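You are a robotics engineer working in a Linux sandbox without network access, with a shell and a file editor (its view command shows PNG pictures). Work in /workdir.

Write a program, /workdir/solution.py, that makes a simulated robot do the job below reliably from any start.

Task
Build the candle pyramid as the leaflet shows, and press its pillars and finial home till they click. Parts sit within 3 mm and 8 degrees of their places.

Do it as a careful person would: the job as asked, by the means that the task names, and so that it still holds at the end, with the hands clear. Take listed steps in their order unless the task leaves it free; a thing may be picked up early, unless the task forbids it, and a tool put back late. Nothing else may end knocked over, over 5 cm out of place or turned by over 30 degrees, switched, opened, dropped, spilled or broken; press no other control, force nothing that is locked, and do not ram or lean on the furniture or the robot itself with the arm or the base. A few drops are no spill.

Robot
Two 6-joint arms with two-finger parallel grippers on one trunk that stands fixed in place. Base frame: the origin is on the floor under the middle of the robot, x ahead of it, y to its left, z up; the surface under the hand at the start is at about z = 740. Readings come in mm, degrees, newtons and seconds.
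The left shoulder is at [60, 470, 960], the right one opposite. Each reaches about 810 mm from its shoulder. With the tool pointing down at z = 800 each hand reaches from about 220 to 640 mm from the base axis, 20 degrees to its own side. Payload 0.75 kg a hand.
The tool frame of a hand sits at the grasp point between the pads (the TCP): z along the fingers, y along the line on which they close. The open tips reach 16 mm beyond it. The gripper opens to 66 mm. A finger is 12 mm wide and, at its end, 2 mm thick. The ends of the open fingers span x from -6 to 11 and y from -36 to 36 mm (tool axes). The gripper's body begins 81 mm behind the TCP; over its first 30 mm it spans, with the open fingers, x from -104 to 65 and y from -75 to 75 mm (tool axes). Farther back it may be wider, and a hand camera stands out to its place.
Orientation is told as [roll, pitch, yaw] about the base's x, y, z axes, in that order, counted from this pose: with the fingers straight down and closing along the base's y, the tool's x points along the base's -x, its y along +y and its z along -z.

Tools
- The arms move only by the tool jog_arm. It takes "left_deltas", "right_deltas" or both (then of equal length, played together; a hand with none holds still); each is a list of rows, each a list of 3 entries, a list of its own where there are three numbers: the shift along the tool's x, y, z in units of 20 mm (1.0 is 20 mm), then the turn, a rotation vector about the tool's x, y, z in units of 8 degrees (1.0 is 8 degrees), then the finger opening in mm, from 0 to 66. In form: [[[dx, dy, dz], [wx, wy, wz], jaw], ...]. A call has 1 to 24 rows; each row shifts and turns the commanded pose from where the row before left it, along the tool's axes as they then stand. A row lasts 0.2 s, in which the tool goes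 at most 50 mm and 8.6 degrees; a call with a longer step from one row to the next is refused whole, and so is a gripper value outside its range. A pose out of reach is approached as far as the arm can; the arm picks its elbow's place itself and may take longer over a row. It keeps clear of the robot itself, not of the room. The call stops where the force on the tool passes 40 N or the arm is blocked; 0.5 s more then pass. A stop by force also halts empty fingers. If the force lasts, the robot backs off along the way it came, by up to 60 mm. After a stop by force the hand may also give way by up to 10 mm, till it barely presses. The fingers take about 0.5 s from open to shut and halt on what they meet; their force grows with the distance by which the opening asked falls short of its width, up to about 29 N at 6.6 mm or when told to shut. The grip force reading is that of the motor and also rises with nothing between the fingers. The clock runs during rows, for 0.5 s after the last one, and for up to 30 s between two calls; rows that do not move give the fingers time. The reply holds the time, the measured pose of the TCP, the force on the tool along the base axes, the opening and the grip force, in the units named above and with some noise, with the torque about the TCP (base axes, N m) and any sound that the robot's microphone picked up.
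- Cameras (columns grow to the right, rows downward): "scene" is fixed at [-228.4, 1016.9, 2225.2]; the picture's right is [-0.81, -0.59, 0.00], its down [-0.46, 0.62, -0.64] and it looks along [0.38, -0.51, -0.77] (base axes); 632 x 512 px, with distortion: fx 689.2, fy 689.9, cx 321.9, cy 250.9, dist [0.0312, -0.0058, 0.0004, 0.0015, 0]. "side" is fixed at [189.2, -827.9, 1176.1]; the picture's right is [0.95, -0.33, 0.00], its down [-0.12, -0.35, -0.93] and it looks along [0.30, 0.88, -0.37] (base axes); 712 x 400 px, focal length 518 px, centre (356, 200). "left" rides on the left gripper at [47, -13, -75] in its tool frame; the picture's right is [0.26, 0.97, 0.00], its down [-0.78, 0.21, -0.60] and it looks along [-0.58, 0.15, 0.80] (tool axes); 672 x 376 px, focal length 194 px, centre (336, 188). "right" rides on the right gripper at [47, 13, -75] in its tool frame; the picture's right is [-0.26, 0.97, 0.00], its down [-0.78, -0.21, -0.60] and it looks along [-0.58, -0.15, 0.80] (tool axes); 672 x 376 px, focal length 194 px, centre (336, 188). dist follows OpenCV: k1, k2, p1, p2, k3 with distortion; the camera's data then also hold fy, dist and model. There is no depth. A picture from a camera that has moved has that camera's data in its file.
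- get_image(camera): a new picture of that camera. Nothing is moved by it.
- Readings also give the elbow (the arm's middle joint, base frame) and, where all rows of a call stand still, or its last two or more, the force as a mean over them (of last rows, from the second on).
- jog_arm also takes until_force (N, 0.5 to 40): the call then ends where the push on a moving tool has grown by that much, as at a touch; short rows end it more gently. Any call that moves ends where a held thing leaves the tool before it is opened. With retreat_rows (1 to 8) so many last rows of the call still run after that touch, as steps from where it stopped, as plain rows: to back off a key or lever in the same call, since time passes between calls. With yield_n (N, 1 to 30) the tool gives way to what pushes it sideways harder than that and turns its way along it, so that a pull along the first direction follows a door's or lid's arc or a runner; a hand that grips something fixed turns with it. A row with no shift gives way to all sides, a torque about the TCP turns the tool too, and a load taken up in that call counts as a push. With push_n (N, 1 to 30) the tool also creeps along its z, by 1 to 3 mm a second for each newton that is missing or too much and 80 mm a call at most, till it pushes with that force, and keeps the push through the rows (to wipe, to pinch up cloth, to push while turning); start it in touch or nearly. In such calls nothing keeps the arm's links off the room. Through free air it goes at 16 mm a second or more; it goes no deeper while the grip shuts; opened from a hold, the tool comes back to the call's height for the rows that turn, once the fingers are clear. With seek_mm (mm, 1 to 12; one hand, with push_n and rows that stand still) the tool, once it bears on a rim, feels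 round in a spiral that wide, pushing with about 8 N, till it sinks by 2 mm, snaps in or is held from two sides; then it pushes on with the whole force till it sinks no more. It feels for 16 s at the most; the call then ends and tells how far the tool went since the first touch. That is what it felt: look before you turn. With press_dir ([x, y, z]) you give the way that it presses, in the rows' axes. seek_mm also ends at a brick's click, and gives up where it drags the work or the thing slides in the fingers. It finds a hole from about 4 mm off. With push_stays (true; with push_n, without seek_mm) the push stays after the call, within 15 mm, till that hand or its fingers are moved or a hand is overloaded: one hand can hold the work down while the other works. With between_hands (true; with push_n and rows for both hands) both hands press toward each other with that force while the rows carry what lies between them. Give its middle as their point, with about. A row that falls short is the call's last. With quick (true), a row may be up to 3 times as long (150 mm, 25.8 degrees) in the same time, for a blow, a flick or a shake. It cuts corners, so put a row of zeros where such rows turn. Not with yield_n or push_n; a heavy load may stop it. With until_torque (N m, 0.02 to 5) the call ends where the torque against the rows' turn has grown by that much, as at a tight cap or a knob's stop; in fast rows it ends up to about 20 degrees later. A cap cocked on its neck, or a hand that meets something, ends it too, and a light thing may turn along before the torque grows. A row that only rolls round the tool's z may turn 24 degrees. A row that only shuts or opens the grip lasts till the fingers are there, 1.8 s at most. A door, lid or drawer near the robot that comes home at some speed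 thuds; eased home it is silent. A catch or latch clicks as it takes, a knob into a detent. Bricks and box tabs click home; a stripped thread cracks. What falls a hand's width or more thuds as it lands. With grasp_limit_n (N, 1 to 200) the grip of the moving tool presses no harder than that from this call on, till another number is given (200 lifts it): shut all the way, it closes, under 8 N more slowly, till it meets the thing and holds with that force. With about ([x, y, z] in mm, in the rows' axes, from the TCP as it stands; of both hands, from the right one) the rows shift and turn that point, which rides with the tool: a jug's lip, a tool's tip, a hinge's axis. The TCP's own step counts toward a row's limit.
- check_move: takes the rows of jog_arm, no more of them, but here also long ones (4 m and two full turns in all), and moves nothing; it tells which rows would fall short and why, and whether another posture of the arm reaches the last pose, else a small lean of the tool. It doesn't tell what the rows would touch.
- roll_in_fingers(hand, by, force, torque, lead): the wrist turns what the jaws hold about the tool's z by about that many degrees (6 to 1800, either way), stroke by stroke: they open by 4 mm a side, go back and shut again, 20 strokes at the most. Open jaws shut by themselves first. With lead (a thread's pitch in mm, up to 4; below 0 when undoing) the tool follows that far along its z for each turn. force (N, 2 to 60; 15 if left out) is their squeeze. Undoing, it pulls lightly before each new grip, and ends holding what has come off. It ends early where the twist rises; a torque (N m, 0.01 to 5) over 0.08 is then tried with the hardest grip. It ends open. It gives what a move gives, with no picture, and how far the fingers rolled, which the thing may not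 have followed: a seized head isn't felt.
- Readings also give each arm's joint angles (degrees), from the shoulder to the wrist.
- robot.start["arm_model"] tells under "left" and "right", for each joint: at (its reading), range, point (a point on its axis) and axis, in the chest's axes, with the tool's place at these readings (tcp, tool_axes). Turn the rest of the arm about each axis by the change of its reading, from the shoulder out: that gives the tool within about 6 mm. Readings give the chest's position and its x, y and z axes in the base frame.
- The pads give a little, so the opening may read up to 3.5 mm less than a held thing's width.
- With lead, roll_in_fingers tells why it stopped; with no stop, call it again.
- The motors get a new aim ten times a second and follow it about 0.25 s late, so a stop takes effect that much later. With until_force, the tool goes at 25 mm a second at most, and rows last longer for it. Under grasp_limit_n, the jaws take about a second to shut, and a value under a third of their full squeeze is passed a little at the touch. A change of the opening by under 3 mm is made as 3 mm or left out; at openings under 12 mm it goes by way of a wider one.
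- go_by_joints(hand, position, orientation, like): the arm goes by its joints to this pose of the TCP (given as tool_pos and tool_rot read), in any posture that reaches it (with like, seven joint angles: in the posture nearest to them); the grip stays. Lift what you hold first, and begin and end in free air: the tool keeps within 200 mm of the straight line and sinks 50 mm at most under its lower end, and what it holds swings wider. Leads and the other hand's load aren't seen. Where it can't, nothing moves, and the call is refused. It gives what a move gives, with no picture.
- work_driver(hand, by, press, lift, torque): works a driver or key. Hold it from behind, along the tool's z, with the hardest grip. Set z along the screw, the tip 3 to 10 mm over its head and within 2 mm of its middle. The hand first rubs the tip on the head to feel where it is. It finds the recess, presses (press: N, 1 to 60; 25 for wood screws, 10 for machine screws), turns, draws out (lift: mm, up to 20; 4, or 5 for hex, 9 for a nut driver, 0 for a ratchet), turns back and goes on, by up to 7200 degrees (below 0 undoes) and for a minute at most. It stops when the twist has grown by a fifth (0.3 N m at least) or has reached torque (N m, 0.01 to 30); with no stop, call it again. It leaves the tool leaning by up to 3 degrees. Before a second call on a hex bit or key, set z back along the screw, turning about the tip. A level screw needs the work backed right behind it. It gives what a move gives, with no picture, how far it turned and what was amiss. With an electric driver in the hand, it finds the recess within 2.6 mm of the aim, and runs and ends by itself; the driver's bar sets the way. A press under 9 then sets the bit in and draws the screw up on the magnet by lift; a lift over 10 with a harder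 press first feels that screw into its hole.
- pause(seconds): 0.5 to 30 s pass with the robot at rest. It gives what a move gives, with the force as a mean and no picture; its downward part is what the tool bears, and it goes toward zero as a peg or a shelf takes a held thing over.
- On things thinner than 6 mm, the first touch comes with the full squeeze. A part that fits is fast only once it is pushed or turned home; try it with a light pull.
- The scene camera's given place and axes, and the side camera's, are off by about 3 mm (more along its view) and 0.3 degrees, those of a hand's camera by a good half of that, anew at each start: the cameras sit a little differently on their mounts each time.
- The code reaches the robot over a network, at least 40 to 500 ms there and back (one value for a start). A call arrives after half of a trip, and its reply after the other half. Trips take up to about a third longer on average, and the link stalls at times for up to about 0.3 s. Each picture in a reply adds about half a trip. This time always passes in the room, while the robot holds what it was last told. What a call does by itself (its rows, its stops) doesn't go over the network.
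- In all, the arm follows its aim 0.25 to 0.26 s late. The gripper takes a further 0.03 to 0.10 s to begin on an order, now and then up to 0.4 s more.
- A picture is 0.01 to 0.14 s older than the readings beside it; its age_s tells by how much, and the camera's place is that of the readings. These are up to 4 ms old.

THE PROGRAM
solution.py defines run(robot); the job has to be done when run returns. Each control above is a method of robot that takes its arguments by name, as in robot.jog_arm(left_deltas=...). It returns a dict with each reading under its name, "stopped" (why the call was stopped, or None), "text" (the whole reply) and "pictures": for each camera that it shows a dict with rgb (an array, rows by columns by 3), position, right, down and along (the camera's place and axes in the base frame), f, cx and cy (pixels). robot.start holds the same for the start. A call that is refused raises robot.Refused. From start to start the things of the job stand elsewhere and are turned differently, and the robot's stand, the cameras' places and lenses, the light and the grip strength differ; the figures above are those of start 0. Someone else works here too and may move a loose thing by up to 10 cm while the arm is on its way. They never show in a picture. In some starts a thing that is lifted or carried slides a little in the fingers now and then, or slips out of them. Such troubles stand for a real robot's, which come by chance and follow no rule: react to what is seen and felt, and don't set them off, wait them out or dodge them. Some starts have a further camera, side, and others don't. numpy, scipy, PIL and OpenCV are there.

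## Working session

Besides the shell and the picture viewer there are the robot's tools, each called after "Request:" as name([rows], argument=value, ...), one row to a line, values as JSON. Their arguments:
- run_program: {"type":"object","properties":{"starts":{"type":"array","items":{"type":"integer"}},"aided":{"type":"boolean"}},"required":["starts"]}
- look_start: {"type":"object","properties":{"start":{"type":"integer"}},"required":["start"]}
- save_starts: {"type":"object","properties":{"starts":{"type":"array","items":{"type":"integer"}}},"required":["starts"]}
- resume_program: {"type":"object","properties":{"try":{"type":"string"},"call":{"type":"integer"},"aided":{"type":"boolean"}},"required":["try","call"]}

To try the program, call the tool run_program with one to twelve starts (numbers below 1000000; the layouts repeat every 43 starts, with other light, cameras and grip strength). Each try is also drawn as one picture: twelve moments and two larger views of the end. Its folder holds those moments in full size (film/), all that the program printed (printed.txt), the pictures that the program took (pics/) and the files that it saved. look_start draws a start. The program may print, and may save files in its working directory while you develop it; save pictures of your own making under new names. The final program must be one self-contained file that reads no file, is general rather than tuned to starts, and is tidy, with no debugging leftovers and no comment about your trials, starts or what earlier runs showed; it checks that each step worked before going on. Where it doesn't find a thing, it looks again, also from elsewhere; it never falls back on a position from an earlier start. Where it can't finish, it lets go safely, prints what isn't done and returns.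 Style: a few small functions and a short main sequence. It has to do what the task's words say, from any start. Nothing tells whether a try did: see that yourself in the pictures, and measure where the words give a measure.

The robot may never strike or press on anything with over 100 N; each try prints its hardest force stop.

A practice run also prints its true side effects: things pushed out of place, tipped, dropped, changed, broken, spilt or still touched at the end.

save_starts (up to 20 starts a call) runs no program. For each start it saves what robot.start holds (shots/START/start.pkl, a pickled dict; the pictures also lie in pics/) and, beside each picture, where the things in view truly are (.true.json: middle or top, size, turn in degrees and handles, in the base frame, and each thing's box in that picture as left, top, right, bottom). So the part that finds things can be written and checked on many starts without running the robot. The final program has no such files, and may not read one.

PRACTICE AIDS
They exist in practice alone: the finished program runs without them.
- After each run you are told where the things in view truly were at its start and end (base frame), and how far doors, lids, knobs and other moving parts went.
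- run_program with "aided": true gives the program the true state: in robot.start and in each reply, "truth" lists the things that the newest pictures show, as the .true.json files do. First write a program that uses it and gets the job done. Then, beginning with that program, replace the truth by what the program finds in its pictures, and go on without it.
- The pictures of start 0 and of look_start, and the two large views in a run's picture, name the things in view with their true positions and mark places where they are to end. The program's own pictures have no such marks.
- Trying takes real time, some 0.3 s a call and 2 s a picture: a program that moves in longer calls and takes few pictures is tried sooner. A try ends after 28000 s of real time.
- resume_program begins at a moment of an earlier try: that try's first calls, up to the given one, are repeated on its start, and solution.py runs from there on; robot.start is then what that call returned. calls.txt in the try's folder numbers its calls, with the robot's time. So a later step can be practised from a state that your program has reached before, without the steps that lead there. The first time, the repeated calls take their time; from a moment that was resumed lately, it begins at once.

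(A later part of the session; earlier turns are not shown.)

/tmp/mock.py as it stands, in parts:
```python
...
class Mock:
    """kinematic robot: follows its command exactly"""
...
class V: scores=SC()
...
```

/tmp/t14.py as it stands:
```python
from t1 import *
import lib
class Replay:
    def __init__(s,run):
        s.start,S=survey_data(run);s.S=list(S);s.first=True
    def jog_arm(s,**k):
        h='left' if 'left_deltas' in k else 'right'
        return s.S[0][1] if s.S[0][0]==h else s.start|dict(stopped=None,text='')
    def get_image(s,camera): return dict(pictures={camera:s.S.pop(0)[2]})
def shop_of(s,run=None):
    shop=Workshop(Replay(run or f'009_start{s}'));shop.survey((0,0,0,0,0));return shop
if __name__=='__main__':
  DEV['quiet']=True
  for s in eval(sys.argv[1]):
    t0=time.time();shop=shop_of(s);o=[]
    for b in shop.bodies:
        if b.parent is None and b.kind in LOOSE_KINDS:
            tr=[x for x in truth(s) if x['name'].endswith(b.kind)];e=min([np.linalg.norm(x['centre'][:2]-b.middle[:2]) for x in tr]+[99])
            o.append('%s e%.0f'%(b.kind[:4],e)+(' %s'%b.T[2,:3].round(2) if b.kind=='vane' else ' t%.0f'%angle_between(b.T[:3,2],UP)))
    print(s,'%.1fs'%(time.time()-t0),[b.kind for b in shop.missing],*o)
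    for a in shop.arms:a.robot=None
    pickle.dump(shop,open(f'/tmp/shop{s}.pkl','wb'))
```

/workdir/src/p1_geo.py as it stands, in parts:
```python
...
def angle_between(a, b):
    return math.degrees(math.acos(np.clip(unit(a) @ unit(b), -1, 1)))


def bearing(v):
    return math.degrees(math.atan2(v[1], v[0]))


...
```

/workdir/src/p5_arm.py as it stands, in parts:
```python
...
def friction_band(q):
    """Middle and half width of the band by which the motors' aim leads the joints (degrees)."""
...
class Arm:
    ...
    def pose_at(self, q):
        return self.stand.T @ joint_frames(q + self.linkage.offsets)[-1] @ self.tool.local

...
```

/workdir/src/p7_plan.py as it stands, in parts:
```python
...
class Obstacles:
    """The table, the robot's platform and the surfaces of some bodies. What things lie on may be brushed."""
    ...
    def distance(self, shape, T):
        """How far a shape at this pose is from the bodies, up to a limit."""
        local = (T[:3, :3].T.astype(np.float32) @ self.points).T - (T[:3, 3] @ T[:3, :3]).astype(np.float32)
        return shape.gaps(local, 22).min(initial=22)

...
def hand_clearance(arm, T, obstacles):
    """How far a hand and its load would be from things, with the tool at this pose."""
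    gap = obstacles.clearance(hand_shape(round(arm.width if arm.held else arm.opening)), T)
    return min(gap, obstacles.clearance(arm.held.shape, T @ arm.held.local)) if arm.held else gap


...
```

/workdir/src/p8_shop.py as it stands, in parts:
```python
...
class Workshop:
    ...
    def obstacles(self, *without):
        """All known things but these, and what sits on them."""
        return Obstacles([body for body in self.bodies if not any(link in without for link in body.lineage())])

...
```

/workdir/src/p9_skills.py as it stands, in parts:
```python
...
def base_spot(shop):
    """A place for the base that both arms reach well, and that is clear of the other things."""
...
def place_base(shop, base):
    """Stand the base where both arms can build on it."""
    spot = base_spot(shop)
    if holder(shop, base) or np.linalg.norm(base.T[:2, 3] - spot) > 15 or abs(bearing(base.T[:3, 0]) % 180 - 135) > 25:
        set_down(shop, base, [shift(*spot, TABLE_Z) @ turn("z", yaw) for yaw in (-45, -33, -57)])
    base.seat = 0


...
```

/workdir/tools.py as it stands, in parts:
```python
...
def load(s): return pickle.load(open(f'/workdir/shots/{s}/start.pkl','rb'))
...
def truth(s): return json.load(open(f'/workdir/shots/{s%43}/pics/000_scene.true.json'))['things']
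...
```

View /workdir/runs/015_start272/film.png

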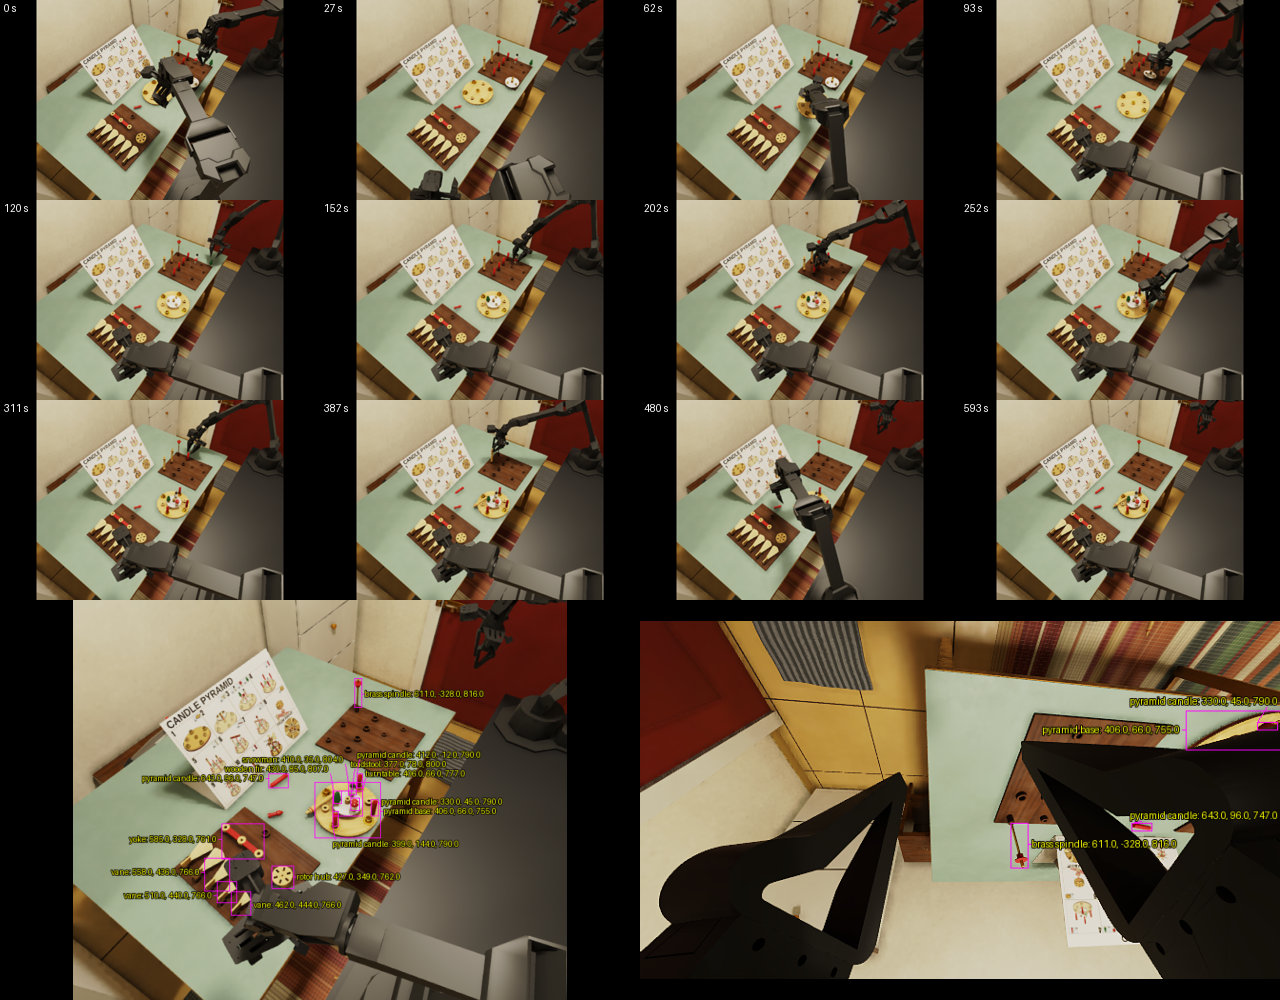

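```bash
cd /workdir; for s in 259 260 266 269 271 272 276 278 285 289 293 295; do echo -n "$s: "; grep " held " runs/015_start$s/out.txt | grep -v "None$" | awk -F'[(,)]' '{printf "%d ", $(NF-1)*100}' | awk '{for(i=1;i<=NF;i+=3) printf "%s ", $i}'; echo; done; W=150 /tmp/lg 015 272 40 140 | grep "moved\|TROUBLE\|STEP\|doubted" | head -50
```

```text
259: 60 68 59 65 46 47 58 61 62 61 63 64 51 56 56 59 59 61 63 
260: 54 69 58 66 48 53 52 37 61 53 69 0 62 58 0 63 0 0 
266: 51 66 66 60 59 53 49 64 48 62 55 66 63 60 0 62 52 62 43 
269: 49 48 44 67 67 59 54 47 45 42 58 53 48 60 50 0 69 69 21 34 40 54 51 52 52 52 0 
271: 46 61 60 61 56 43 36 36 37 41 35 52 54 46 50 63 56 0 67 61 58 62 62 60 61 53 53 44 
272: 40 67 64 60 38 39 38 48 48 48 39 37 45 
276: 61 74 66 65 52 53 58 52 67 55 64 51 52 67 64 0 63 62 
278: 54 68 65 63 53 55 60 56 54 59 45 42 59 0 64 61 70 66 64 71 70 60 43 41 47 
285: 58 67 53 54 49 59 56 66 60 62 62 0 70 75 50 60 0 0 
289: 54 50 47 64 56 53 56 44 53 49 45 50 49 55 52 52 43 60 0 0 0 0 0 61 53 60 24 55 
293: 52 60 53 55 50 50 47 47 46 40 44 42 52 54 56 42 67 57 60 0 61 42 72 
295: 45 51 63 58 59 44 54 59 59 47 50 55 52 55 62 62 43 
41 moved? base 731.0 0.29 -> 0.29 [0.22 -0.18 -0. 0. -0. -0.55]
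41 STEP turntable 1
44 doubted ('turntable', 477, 0.09)
44 moved? turntable 432.0 0.09 -> 0.17 [1.09 -4.55 -7.59 -16.88 0.54 -2.66]
44 TROUBLE turntable 1 it isn't where it was
46 doubted ('turntable', 219, 0.01)
46 moved? turntable 217.0 0.01 -> 0.03 [0.19 0.34 0.12 -0.24 -0.27 -31.]
46 moved? turntable 219.0 0.01 -> 0.02 [-2.94 -4.35 -0.92 1.33 0.59 0.9]
48 doubted ('turntable', 232, 0.02)
48 moved? turntable 228.0 0.02 -> 0.03 [-0.02 0.14 -0.03 -0.13 -0.36 -13.89]
48 moved? turntable 231.0 0.02 -> 0.04 [-4.71 2.23 -0.63 -2.42 -2.86 -5.37]
50 doubted ('turntable', 219, 0.03)
50 moved? turntable 216.0 0.03 -> 0.04 [0.31 -0.52 -0.42 0.71 0.62 58.79]
50 moved? turntable 226.0 0.03 -> 0.04 [0.84 -5.34 -0.59 1.94 -5.81 7.35]
50 STEP turntable 1
58 doubted ('pillar', 26, 0.0)
60 moved? base 316.0 0.4 -> 0.41 [0.03 0.37 0. -0. 0. -0.47]
62 moved? base 396.0 0.41 -> 0.39 [-0.01 0.32 0. -0. -0. -0.45]
64 moved? base 431.0 0.37 -> 0.3 [0.01 0.78 0. -0. -0. -0.79]
71 STEP fir 1
79 doubted ('pillar', 23, 0.15)
94 STEP toadstool 1
114 STEP snowman 1
127 moved? base 886.0 0.42 -> 0.42 [-0.02 0.02 0.01 0. -0. 0.02]
129 moved? base 961.0 0.37 -> 0.38 [0.21 -0.25 0. 0. 0. -0.1]
137 STEP candle 1
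```

```bash
cd /tmp; cat > t53.py <<'E'
from mock import *
for s in (259,260,266,269,271,272,276,278,285,289,293,295):
    shop=pickle.load(open(f'/workdir/runs/015_start{s}/ck25.pkl','rb'));b=shop.one('base');t=[x for x in truth(s) if x['name']=='pyramid base'][0]
    print(s,b.T[:2,3],'yaw %.0f'%bearing(b.T[:3,0]),'true',t['centre'][:2],t['yaw'],'spot',base_spot(shop))
def ckshop(run,s,n):
    shop=pickle.load(open(f'/workdir/runs/{run}_start{s}/ck{n}.pkl','rb'));M=Mock(shop)
    for a in shop.arms:a.robot=M
    def look(arm): M.t+=.7;return V()
    shop.look=look
    return shop,M
_j=Arm.jog
for s in (259,295):
    shop,M=ckshop('015',s,25)
    def jog(a,aims):
        if a.held and len(aims)>4:
            ob=shop.obstacles(a.held)
            for k,q in enumerate(aims):
                T=a.pose_at(q-friction_band(q)[0]);B=T@a.held.local
                near=min((x for x in shop.bodies if x is not a.held),key=lambda x:Obstacles([x]).distance(a.held.shape,B))
                print('  row',k+1,q.round(),B[:3,3].round(),'tilt %.0f yaw %.0f'%(angle_between(B[:3,2],UP),bearing(B[:3,0])),'gap %.0f'%hand_clearance(a,T,ob),near.kind)
        _j(a,aims)
    Arm.jog=jog;DEV['quiet']=True
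    print(s,[(a.side,a.tool.T[:3,3].round()) for a in shop.arms]);place_base(shop,shop.one('base'))
E
python3 t53.py; sed -n 33,36p /workdir/runs/015_start259/calls.txt | cut -c1-300
```

```text
259 [579.96 -29.52] yaw -4 true [573.0, -31.0] -4.0 spot [414 -24]
260 [542.06  73.94] yaw -23 true [543.0, 75.0] -23.0 spot [408  54]
266 [487.6 -28.2] yaw 14 true [489.0, -25.0] -166.0 spot [348 -18]
269 [535.23  47.41] yaw 77 true [534.0, 48.0] -103.0 spot [408  48]
271 [577.36  68.86] yaw 88 true [575.0, 69.0] -92.0 spot [408  24]
272 [538.23  41.5 ] yaw 13 true [536.0, 42.0] -86.0 spot [408  66]
276 [553.45 -46.71] yaw -81 true [551.0, -45.0] -81.0 spot [408 -12]
278 [537.45  37.37] yaw 88 true [535.0, 42.0] -92.0 spot [408  24]
285 [543.12 -33.57] yaw -3 true [540.0, -31.0] -2.0 spot [408  -6]
289 [534.56  78.27] yaw -3 true [534.0, 82.0] 177.0 spot [408  72]
293 [502.02  99.48] yaw 8 true [504.0, 100.0] -172.0 spot [354  78]
295 [581.33   4.65] yaw 84 true [573.0, 4.0] -96.0 spot [414   6]
259 [('right', array([ 320., -547.,  945.])), ('left', array([310., 553., 937.]))]
  row 1 [40. 60. 49.  4. 41. -7.] [579. -30. 738.] tilt 0 yaw -4 gap -1 turntable
  row 2 [39. 58. 49.  4. 41. -7.] [582. -30. 752.] tilt 0 yaw -4 gap 13 turntable
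  row 3 [39. 57. 48.  4. 42. -7.] [585. -28. 766.] tilt 1 yaw -4 gap 22 turntable
  row 4 [39. 56. 48.  4. 43. -7.] [585. -28. 781.] tilt 1 yaw -4 gap 22 turntable
  row 5 [39. 55. 48.  4. 44. -7.] [585. -28. 788.] tilt 1 yaw -4 gap 22 turntable
  row 1 [41. 54. 51.  2. 44. -3.] [572. -26. 784.] tilt 0 yaw -6 gap 22 turntable
  row 2 [43. 51. 56. -3. 43.  7.] [546. -22. 786.] tilt 2 yaw -10 gap 22 turntable
  row 3 [46. 48. 61. -9. 43. 18.] [520. -19. 789.] tilt 3 yaw -15 gap 22 turntable
  row 4 [ 49.  45.  66. -14.  43.  28.] [494. -18. 792.] tilt 3 yaw -20 gap 22 turntable
  row 5 [ 52.  42.  72. -19.  43.  39.] [469. -18. 797.] tilt 3 yaw -24 gap 22 turntable
  row 6 [ 55.  39.  77. -24.  42.  49.] [445. -19. 802.] tilt 2 yaw -28 gap 22 turntable
  row 7 [ 58.  35.  82. -29.  42.  60.] [422. -22. 808.] tilt 0 yaw -32 gap 22 turntable
  row 8 [ 59.  37.  84. -32.  41.  65.] [413. -28. 784.] tilt 1 yaw -33 gap 22 turntable
  row 9 [ 59.  39.  85. -34.  39.  67.] [412. -28. 764.] tilt 1 yaw -33 gap 16 hub
295 [('right', array([ 323., -558.,  947.])), ('left', array([316., 555., 942.]))]
  row 1 [-40.  63.  44.  -8.  39.  13.] [580.   5. 738.] tilt 0 yaw 84 gap -2 turntable
  row 2 [-40.  61.  44.  -8.  39.  13.] [583.   5. 753.] tilt 0 yaw 84 gap 13 turntable
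  row 3 [-40.  60.  44.  -8.  41.  13.] [583.   5. 768.] tilt 0 yaw 84 gap 22 turntable
  row 4 [-40.  59.  44.  -8.  41.  13.] [586.   2. 782.] tilt 1 yaw 84 gap 22 turntable
  row 5 [-40.  58.  44.  -8.  42.  12.] [585.   2. 789.] tilt 1 yaw 84 gap 22 turntable
  row 1 [-41.  57.  46.  -6.  42.   9.] [572.   2. 783.] tilt 1 yaw 86 gap 22 turntable
  row 2 [-44.  55.  50.   0.  43.  -3.] [547.  -1. 782.] tilt 3 yaw 91 gap 22 turntable
  row 3 [-47.  52.  55.   6.  44. -14.] [522.  -2. 782.] tilt 5 yaw 96 gap 22 turntable
  row 4 [-49.  50.  59.  12.  45. -26.] [499.  -2. 785.] tilt 6 yaw 101 gap 22 turntable
  row 5 [-52.  47.  64.  18.  45. -37.] [478.  -1. 788.] tilt 6 yaw 107 gap 22 turntable
  row 6 [-55.  45.  68.  24.  46. -48.] [457.   1. 793.] tilt 5 yaw 112 gap 22 turntable
  row 7 [-58.  42.  72.  30.  47. -60.] [438.   3. 799.] tilt 4 yaw 117 gap 22 turntable
  row 8 [-60.  39.  77.  36.  47. -71.] [421.   6. 807.] tilt 1 yaw 121 gap 22 turntable
  row 9 [-61.  41.  79.  40.  46. -77.] [413.  10. 786.] tilt 1 yaw 123 gap 22 turntable
  row 10 [-61.  43.  79.  41.  44. -79.] [412.  10. 763.] tilt 1 yaw 123 gap 22 turntable
33 47.9 s get_image
34 51.3 s jog_arm
35 52.9 s jog_arm
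36 54.6 s jog_arm
```

```bash
cd /workdir; ls; wc -l src/*
```

```text
__pycache__
arm.pkl
armfit.py
ba.pkl
ba.py
build.py
coldata.pkl
coldata2.pkl
colours.json
colours_012.json
colours_old.json
dev0.py
devsol.py
fric.py
gain.pkl
kin.py
lib.py
pics
rec.py
runs
shots
solution.py
src
start0
tools.py
traincol.py
v
vt.py
    65 src/p1_geo.py
   117 src/p2_shapes.py
    55 src/p3_parts.txt
    99 src/p3z_nodes.py
   193 src/p4_view.py
   228 src/p5_arm.py
   282 src/p6_fit.py
   269 src/p7_plan.py
   307 src/p8_shop.py
   535 src/p9_skills.py
  2150 total
```

```bash
cd /workdir; cat src/p1_geo* src/p2_shapes* src/p3_parts.txt src/p3z_nodes*
```

```text
# ---------------------------------------------------------------- geometry

UP = np.array([0.0, 0.0, 1.0])
TABLE_Z = 740.0
BOARD_Z = 748.0


def unit(v):
    return v / np.maximum(np.linalg.norm(v, axis=-1, keepdims=True), 1e-9)


def shift(x=0.0, y=0.0, z=0.0):
    T = np.eye(4)
    T[:3, 3] = x, y, z
    return T


def turn(axis, degrees):
    """Rotation about the x, y or z axis as a 4 x 4 pose."""
    i, j = {"x": (1, 2), "y": (2, 0), "z": (0, 1)}[axis]
    T = np.eye(4)
    T[i, i] = T[j, j] = math.cos(math.radians(degrees))
    T[j, i] = math.sin(math.radians(degrees))
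    T[i, j] = -T[j, i]
    return T


def pose(position, rotation):
    T = np.eye(4)
    T[:3, :3], T[:3, 3] = rotation, position
    return T


def inverse(T):
    return pose(-T[:3, :3].T @ T[:3, 3], T[:3, :3].T)


def apply(T, points):
    return np.asarray(points, float) @ T[:3, :3].T + T[:3, 3]


def nudged(T, step):
    """T shifted by step[:3] (mm) and turned about its origin by step[3:] (degrees), in outer axes."""
    return pose(T[:3, 3] + step[:3], cv2.Rodrigues(np.radians(step[3:]))[0] @ T[:3, :3])


def step_between(A, B):
    """The step that nudges A into B."""
    spin = Rotation.from_matrix(B[:3, :3] @ A[:3, :3].T).as_rotvec(degrees=True)
    return np.r_[B[:3, 3] - A[:3, 3], spin]


def angle_between(a, b):
    return math.degrees(math.acos(np.clip(unit(a) @ unit(b), -1, 1)))


def bearing(v):
    return math.degrees(math.atan2(v[1], v[0]))


def tool_pose(x, y, z, heading, tilt):
    """A tool pose whose fingers lean from straight down toward a heading."""
    return shift(x, y, z) @ turn("z", heading) @ turn("y", 180 - tilt)


# ---------------------------------------------------------------- shapes

TABLE, BOARD, WOOD, BLADE, WHITE, RED, GREEN, BRASS, HOLE, BLACK = range(10)


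def turned(colour, *profile, at=(0, 0)):
    """A convex solid of revolution from (z, radius) pairs."""
    n = 8 * int(np.clip(round(max(r for _, r in profile) ** 0.5 * 0.8), 2, 8))
    a = np.arange(n) * 2 * np.pi / n
    grow = 2 / (1 + math.cos(np.pi / n))
    rings = [np.c_[at[0] + grow * r * np.cos(a), at[1] + grow * r * np.sin(a), 0 * a + z] for z, r in profile]
    return [(colour, np.array(rings))]


def rod(colour, z0, z1, radius, at=(0, 0)):
    return turned(colour, (z0, radius), (z1, radius), at=at)


def socket(colour, z0, z1, radius, bore, at=(0, 0)):
    return rod(colour, z0, z1, radius, at) + rod(HOLE, z1, z1 + 0.05, bore, at)


def stack(colour, *levels):
    """A convex solid from rectangles (z, x0, x1, y0, y1)."""
    rings = [[(x0, y0, z), (x1, y0, z), (x1, y1, z), (x0, y1, z)] for z, x0, x1, y0, y1 in levels]
    return [(colour, np.array(rings, float))]


def block(colour, x0, x1, y0, y1, z0, z1):
    return stack(colour, (z0, x0, x1, y0, y1), (z1, x0, x1, y0, y1))


def leaf(colour, thickness, *outline):
    """A flat convex solid that is symmetric about x, from (x, half width) pairs."""
    ring = [(x, -w) for x, w in outline] + [(x, w) for x, w in outline[::-1]]
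    return [(colour, np.array([[(x, y, z) for x, y in ring] for z in (-thickness / 2, thickness / 2)]))]


def copies(solids, poses):
    return [(colour, apply(T, rings)) for T in poses for colour, rings in solids]


def mirrored(solids):
    return [(colour, rings[:, ::-1] * [1, -1, 1]) for colour, rings in solids]


class Shape:
    """Convex solids with the face planes and edges that are needed to draw them."""

    def __init__(self, solids):
        self.solids = solids
        self.colours = np.array([colour for colour, _ in solids])
        self.planes, edges = [], []
        for _, rings in solids:
            after = np.roll(rings, -1, 1)
            side = unit(np.cross(after[:-1] - rings[:-1] + after[1:] - rings[1:], rings[1:] - rings[:-1]))
            cap = np.ones_like(rings[:1]) * unit(np.cross(rings[0], after[0]).sum(0))
            faces = np.concatenate([-cap, side, cap])
            normals = np.vstack([-cap[0, 0], cap[0, 0], *side])
            anchors = np.vstack([rings[0, 0], rings[-1, 0], *rings[:-1]])
            self.planes.append((normals, (normals * anchors).sum(1)))
            edges.append(np.stack([rings, after, faces[:-1], faces[1:]], 2).reshape(-1, 4, 3))
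            edges.append(np.stack([rings[:-1], rings[1:], side, np.roll(side, 1, 1)], 2).reshape(-1, 4, 3))
        self.edges = np.concatenate(edges)
        self.sharp = (self.edges[:, 2] * self.edges[:, 3]).sum(1) < 0.75
        low = np.array([rings.min((0, 1)) for _, rings in solids])
        high = np.array([rings.max((0, 1)) for _, rings in solids])
        self.corners = np.stack([np.where(pick, high, low) for pick in np.ndindex(2, 2, 2)], 1)
        self.middle = (low.min(0) + high.max(0)) / 2
        self.vertices = np.vstack([rings.reshape(-1, 3) for _, rings in solids])
        self.radius = np.linalg.norm(self.vertices - self.middle, axis=1).max()
        self.low, self.high = low, high

    def gaps(self, points, limit=15.0):
        """About how far each point lies outside the shape, up to a limit; below zero inside."""
        def within(xyz, low, high):
            inner = (xyz > (low - limit)[:, None]) & (xyz < (high + limit)[:, None])
            return np.flatnonzero(inner[0] & inner[1] & inner[2])
        gap = np.full(len(points), float(limit))
        near = within(points.T, self.low.min(0), self.high.max(0))
        xyz = np.ascontiguousarray(points.T[:, near])
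        for low, high, (normals, offsets) in zip(self.low, self.high, self.planes if len(near) else []):
            index = within(xyz, low, high)
            gap[near[index]] = np.minimum(gap[near[index]], (normals @ xyz[:, index] - offsets[:, None]).max(0))
        return gap

    @functools.cache
    def skin(self, spacing):
        """Points on the surface about this far apart, and their colours."""
        points, colours = [], []
        for colour, rings in self.solids:
            rings = np.concatenate([rings[:1].mean(1, keepdims=True) + 0 * rings[:1], rings,
                                    rings[-1:].mean(1, keepdims=True) + 0 * rings[:1]])
            for a, b in zip(rings, rings[1:]):
                up = np.linspace(0, 1, 2 + int(2 * np.linalg.norm(b - a, axis=1).max() / spacing))[:, None, None]
                ring = a + up * (b - a)
                side = np.roll(ring, -1, 1) - ring
                along = np.linspace(0, 1, 2 + int(2 * np.linalg.norm(side, axis=2).max() / spacing))[:-1]
                points.append((ring + along[:, None, None, None] * side).reshape(-1, 3))
                colours.append(np.full(len(points[-1]), colour))
        points, colours = np.vstack(points), np.concatenate(colours)
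        index = np.unique(np.round(points / spacing) @ [1, 1e3, 1e6], return_index=True)[1]
        index = index[self.gaps(points[index], 1) > -0.2]
        return points[index], colours[index]

    def cast(self, origin, rays, k):
        """Distance along each ray to solid k (inf for a miss) and the normal there."""
        normals, offsets = self.planes[k]
        slope = rays @ normals.T + 1e-12
        t = (offsets - normals @ origin) / slope
        entries = np.where(slope < 0, t, -np.inf)
        face = entries.argmax(1)
        enter = entries[np.arange(len(rays)), face]
        hit = (enter < np.where(slope > 0, t, np.inf).min(1)) & (enter > 0)
        return np.where(hit, enter, np.inf), normals[face]


CUPS = [(x * 50, y * 60) for x in (1, -1) for y in (1, -1)]
PILLAR_SOCKETS = [(x * 66, 0) for x in (1, -1)]
FIGURE_SOCKETS = [turn("z", 60 + 120 * k) @ shift(31) for k in range(3)]
SLOTS = [turn("z", 60 * k) @ shift(17.6~) for k in range(6)]
CANDLE_STANDS = [(0, y) for y in (93, 31, -31, -93)]
PILLAR_STANDS = [(79.8~, 92.9~), (80~, -2.3~)]
SPINDLE_STAND = (79.9~, -96.9~)
FIGURE_STANDS = [(-65~, -41.9~), (-155.1~, -41.8~), (-110.1~, -101.9~)]
VANE_STANDS = [shift(-180.3~ + 48 * k, 147.8~, 17.2~) @ turn("z", -90) for k in range(6)]
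FINIAL_STAND = (-30.1~, -60.8~)
DISC = 16.8~
PLATE = 22.1~

SOLIDS = {
    "base": rod(HOLE, 0, 11.3, 97.3) + turned(WOOD, (11.3, 97.7), (DISC, 92.8))
    + socket(BRASS, DISC, 29.7~, 10.7~, 4.2~)
    + copies(socket(WOOD, DISC, 29.6~, 10.7~, 4~), [shift(*at) for at in PILLAR_SOCKETS])
    + copies(rod(BRASS, DISC, DISC + 1, 15.5~) + socket(BRASS, DISC, 30.6~, 9.4~, 7.2~), [shift(*at) for at in CUPS]),
    "turntable": rod(BRASS, 0, 18, 3) + rod(WHITE, 18, PLATE, 44) + socket(WOOD, PLATE, 41.6~, 7.6~, 2.9~)
    + copies(socket(WOOD, PLATE, 30.9~, 7.7~, 3.9~), FIGURE_SOCKETS),
    "fir": rod(WOOD, 0, 9, 3.5) + rod(WOOD, 9, 18, 5.5) + turned(GREEN, (18.3~, 12~), (32, 5.9~))
    + turned(GREEN, (31.9~, 10~), (44, 3.9~)) + turned(GREEN, (44.2~, 7.5~), (57, 0.5)),
    "toadstool": rod(WOOD, 0, 9, 3.5) + rod(WHITE, 8.7~, 31, 8~)
    + turned(RED, (30.2~, 12.4~), (34, 12.5~), (40, 10.3~), (43, 7.7~), (45, 2)),
    "snowman": rod(WOOD, 0, 9, 3.5) + turned(WHITE, (9.1~, 7.3~), (13, 10.8~), (19, 11.2~), (25, 11.1~), (30, 6))
    + turned(WHITE, (29, 5.5), (32, 7.4~), (37, 8.3~), (42.5, 7.5~)) + rod(BLACK, 42, 44.1~, 8.7~) + rod(BLACK, 43, 52.1~, 5.4~),
    "candle": turned(RED, (0, 6.9), (62.8~, 6.9), (69.6~, 1.5)),
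    "pillar": rod(WOOD, 0, 14, 4) + rod(WOOD, 13, 25~, 8) + rod(RED, 17, 20.5, 8.2)
    + turned(WOOD, (24, 6.1~), (45, 7.5~), (82, 5.8~))
    + turned(WOOD, (82, 5.7), (91.6~, 7.5~), (113.9~, 8~)) + rod(RED, 106.3~, 109.8~, 8.2)
    + rod(WOOD, 113, 125.4~, 3.9~),
    "spindle": rod(BRASS, 0, 110, 2.6~) + rod(RED, 108~, 120, 7.2~) + rod(RED, 120.1~, 121.7~, 13.8~)
    + turned(BRASS, (121, 3.7), (135, 3.7), (137, 2)),
    "yoke": block(RED, -60, 60, -8~, 8~, 0.9~, 9.8~)
    + copies(socket(WOOD, 0, 10, 11.9~, 4.2~), [shift(*at) for at in PILLAR_SOCKETS]) + socket(WOOD, 0, 10, 12.1~, 3.1~),
    "hub": rod(WOOD, 0, 18.9~, 27.1~) + rod(WOOD, 19, 28, 2.8~) + copies(block(HOLE, -5.2~, 4.8~, -2.4~, 2.4~, 19, 19.8), SLOTS),
    "vane": stack(WOOD, (-14.2, -3, 4.8, -1.3, 1.3), (-13, -3.9, 5.7, -2.2, 2.2), (0, -3.9, 5.7, -2.2, 2.2)) + block(WOOD, -3.8~, 25~, -2.6~, 2.5~, 0, 18.3~)
    + copies(leaf(BLADE, 1.5, (21.7~, 6.3~), (80.2~, 20.5~), (84.7~, 18.1~), (91~, 4.5~)), [shift(0, 0, 10~) @ turn("x", 39.3~)]),
    "finial": rod(HOLE, -0.05, 0, 3.4) + rod(RED, 0, 9~, 7.3~) + rod(RED, 8, 30, 5.1~) + turned(RED, (27, 5.1), (29.5~, 7.4~), (35.5~, 7.4~), (45.5~, 0.7)),
    "right board": block(BOARD, -182.5~, 111.3~, -131.1~, 127.1~, -8, 0)
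    + copies(socket(BOARD, 0, 11.3~, 12.1~, 8.1~), [shift(*at) for at in CANDLE_STANDS])
    + copies(socket(BOARD, 0, 12.9~, 8.9~, 4.5), [shift(*at) for at in PILLAR_STANDS])
    + copies(socket(BOARD, 0, 7.2~, 9.1~, 4.6~), [shift(*at) for at in FIGURE_STANDS])
    + rod(BOARD, 0, 23~, 8.1~, SPINDLE_STAND) + socket(BOARD, 0, 15~, 9.3~, 4.5, (-125.7~, 69.5~)),
    "left board": block(BOARD, -207.9~, 86.7~, -90.2~, 168.5~, -8, 0) + socket(BOARD, 0, 9.4~, 12.5~, 8.1~, FINIAL_STAND)
    + copies(block(BOARD, -8.4~, 9.6~, -6.9~, 6.6~, -16.5, -2.1~), VANE_STANDS),
    "leaflet": copies(block(WHITE, 0, 2, -210~, 210~, 0, 297~), [turn("y", 29~)]),
    "pyramid": rod(WOOD, 0, 140, 85) + rod(WOOD, 155, 205, 110),
    "palm": block(BLACK, -32, 32, -79, 79, -115, -77) + block(BLACK, 20, 69, -40, 40, -115, -68)
    + stack(BLACK, (-138, -80, -66, -29, 29), (-118, -116, -30, -29, 29), (-92, -105, -96, -29, 29))
    + block(BLACK, -70, 0, -29, 29, -140, -105) + block(BLACK, -42, 42, -48, 48, -245, -111),
    "finger": stack(BLACK, (-37, -19.4~, 19.2~, 4.7~, 27~), (-10, -9.4~, 14.5~, 2~, 15.5~), (15.6~, -0.3~, 9.2~, -0.6~, 1.3~))
    + stack(BLACK, (-75, -23, 24, 8, 24), (-56, -25, 21, 6.3, 24), (-37, -19.6, 19, 5, 24))
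    + copies(rod(BLACK, 4, 24.8~, 9~), [shift(19.1~, 0, -48.6~) @ turn("x", -90)]),
}
# ---------------------------------------------------------------- estimated poses

class Node:
    """A pose that is kept relative to a parent node (None: the base frame)."""

    def __init__(self, local, parent=None):
        self.local, self.parent, self.slot = local, parent, None

    @property
    def T(self):
        return self.parent.T @ self.local if self.parent else self.local

    def lineage(self):
        return [self] + (self.parent.lineage() if self.parent else [])

    def spread(self):
        """The step in base axes that each of the node's six unknowns causes."""
        return np.kron(np.eye(2), self.T[:3, :3])

    def correct(self, step):
        self.local = self.local @ nudged(np.eye(4), step)


class Body(Node):
    """A thing with a shape."""

    def __init__(self, kind, local, parent=None):
        super().__init__(local, parent)
        self.kind, self.shape = kind, SHAPES[kind]
        self.seat, self.clicked = None, False

    @property
    def middle(self):
        return apply(self.T, self.shape.middle)


def lever(offset):
    """Turns a step about one point into the same step about a point at this offset."""
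    M = np.eye(6)
    M[:3, 3:] = np.radians(np.cross(offset, np.eye(3)))
    return M


class Belief:
    """The joint uncertainty of all estimated poses: the covariance of a Kalman filter."""

    def __init__(self):
        self.nodes, self.P = [], np.zeros((0, 0))

    def reset(self, node, sigma, frame=None):
        """Forget what is known of a node's pose on its parent, but for these spreads."""
        if node not in self.nodes:
            node.slot = slice(len(self.P), len(self.P) + 6)
            self.nodes.append(node)
            self.P = np.pad(self.P, (0, 6))
        self.P[node.slot] = self.P[:, node.slot] = 0
        self.loosen(node, sigma, frame)
        return node

    def loosen(self, node, sigma, frame=None):
        """Add uncertainty (mm and degrees) along and about the axes of a frame, by default the node's own."""
        A = np.eye(6)
        if frame is not None:
            relative = inverse(node.T) @ frame
            A = lever(-relative[:3, 3]) @ np.kron(np.eye(2), relative[:3, :3])
        self.P[node.slot, node.slot] += A * np.square(sigma) @ A.T

    def attach(self, body, parent, T, sigma, frame=None):
        body.parent, body.local = parent, inverse(parent.T) @ T if parent else T
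        return self.reset(body, sigma, frame)

    def fade(self, node, kept, sigma):
        """Let a node's pose drift back toward its parent's, keeping this share of the difference."""
        node.local = nudged(np.eye(4), kept * step_between(np.eye(4), node.local))
        self.P[node.slot] *= kept
        self.P[:, node.slot] *= kept
        self.loosen(node, np.multiply(sigma, math.sqrt(1 - kept ** 2)))

    def sensitivity(self, node, point):
        """The node's step about a point per unit of each unknown."""
        G = np.zeros((6, len(self.P)))
        for link in node.lineage():
            if link.slot:
                G[:, link.slot] = lever(point - link.T[:3, 3]) @ link.spread()
        return G

    def correct(self, step):
        for node in self.nodes:
            node.correct(step[node.slot])

    def save(self):
        return self.P.copy(), [vars(node).copy() for node in self.nodes]

    def restore(self, saved):
        self.P = saved[0].copy()
        for node, fields in zip(self.nodes, saved[1]):
            vars(node).update(fields)
```

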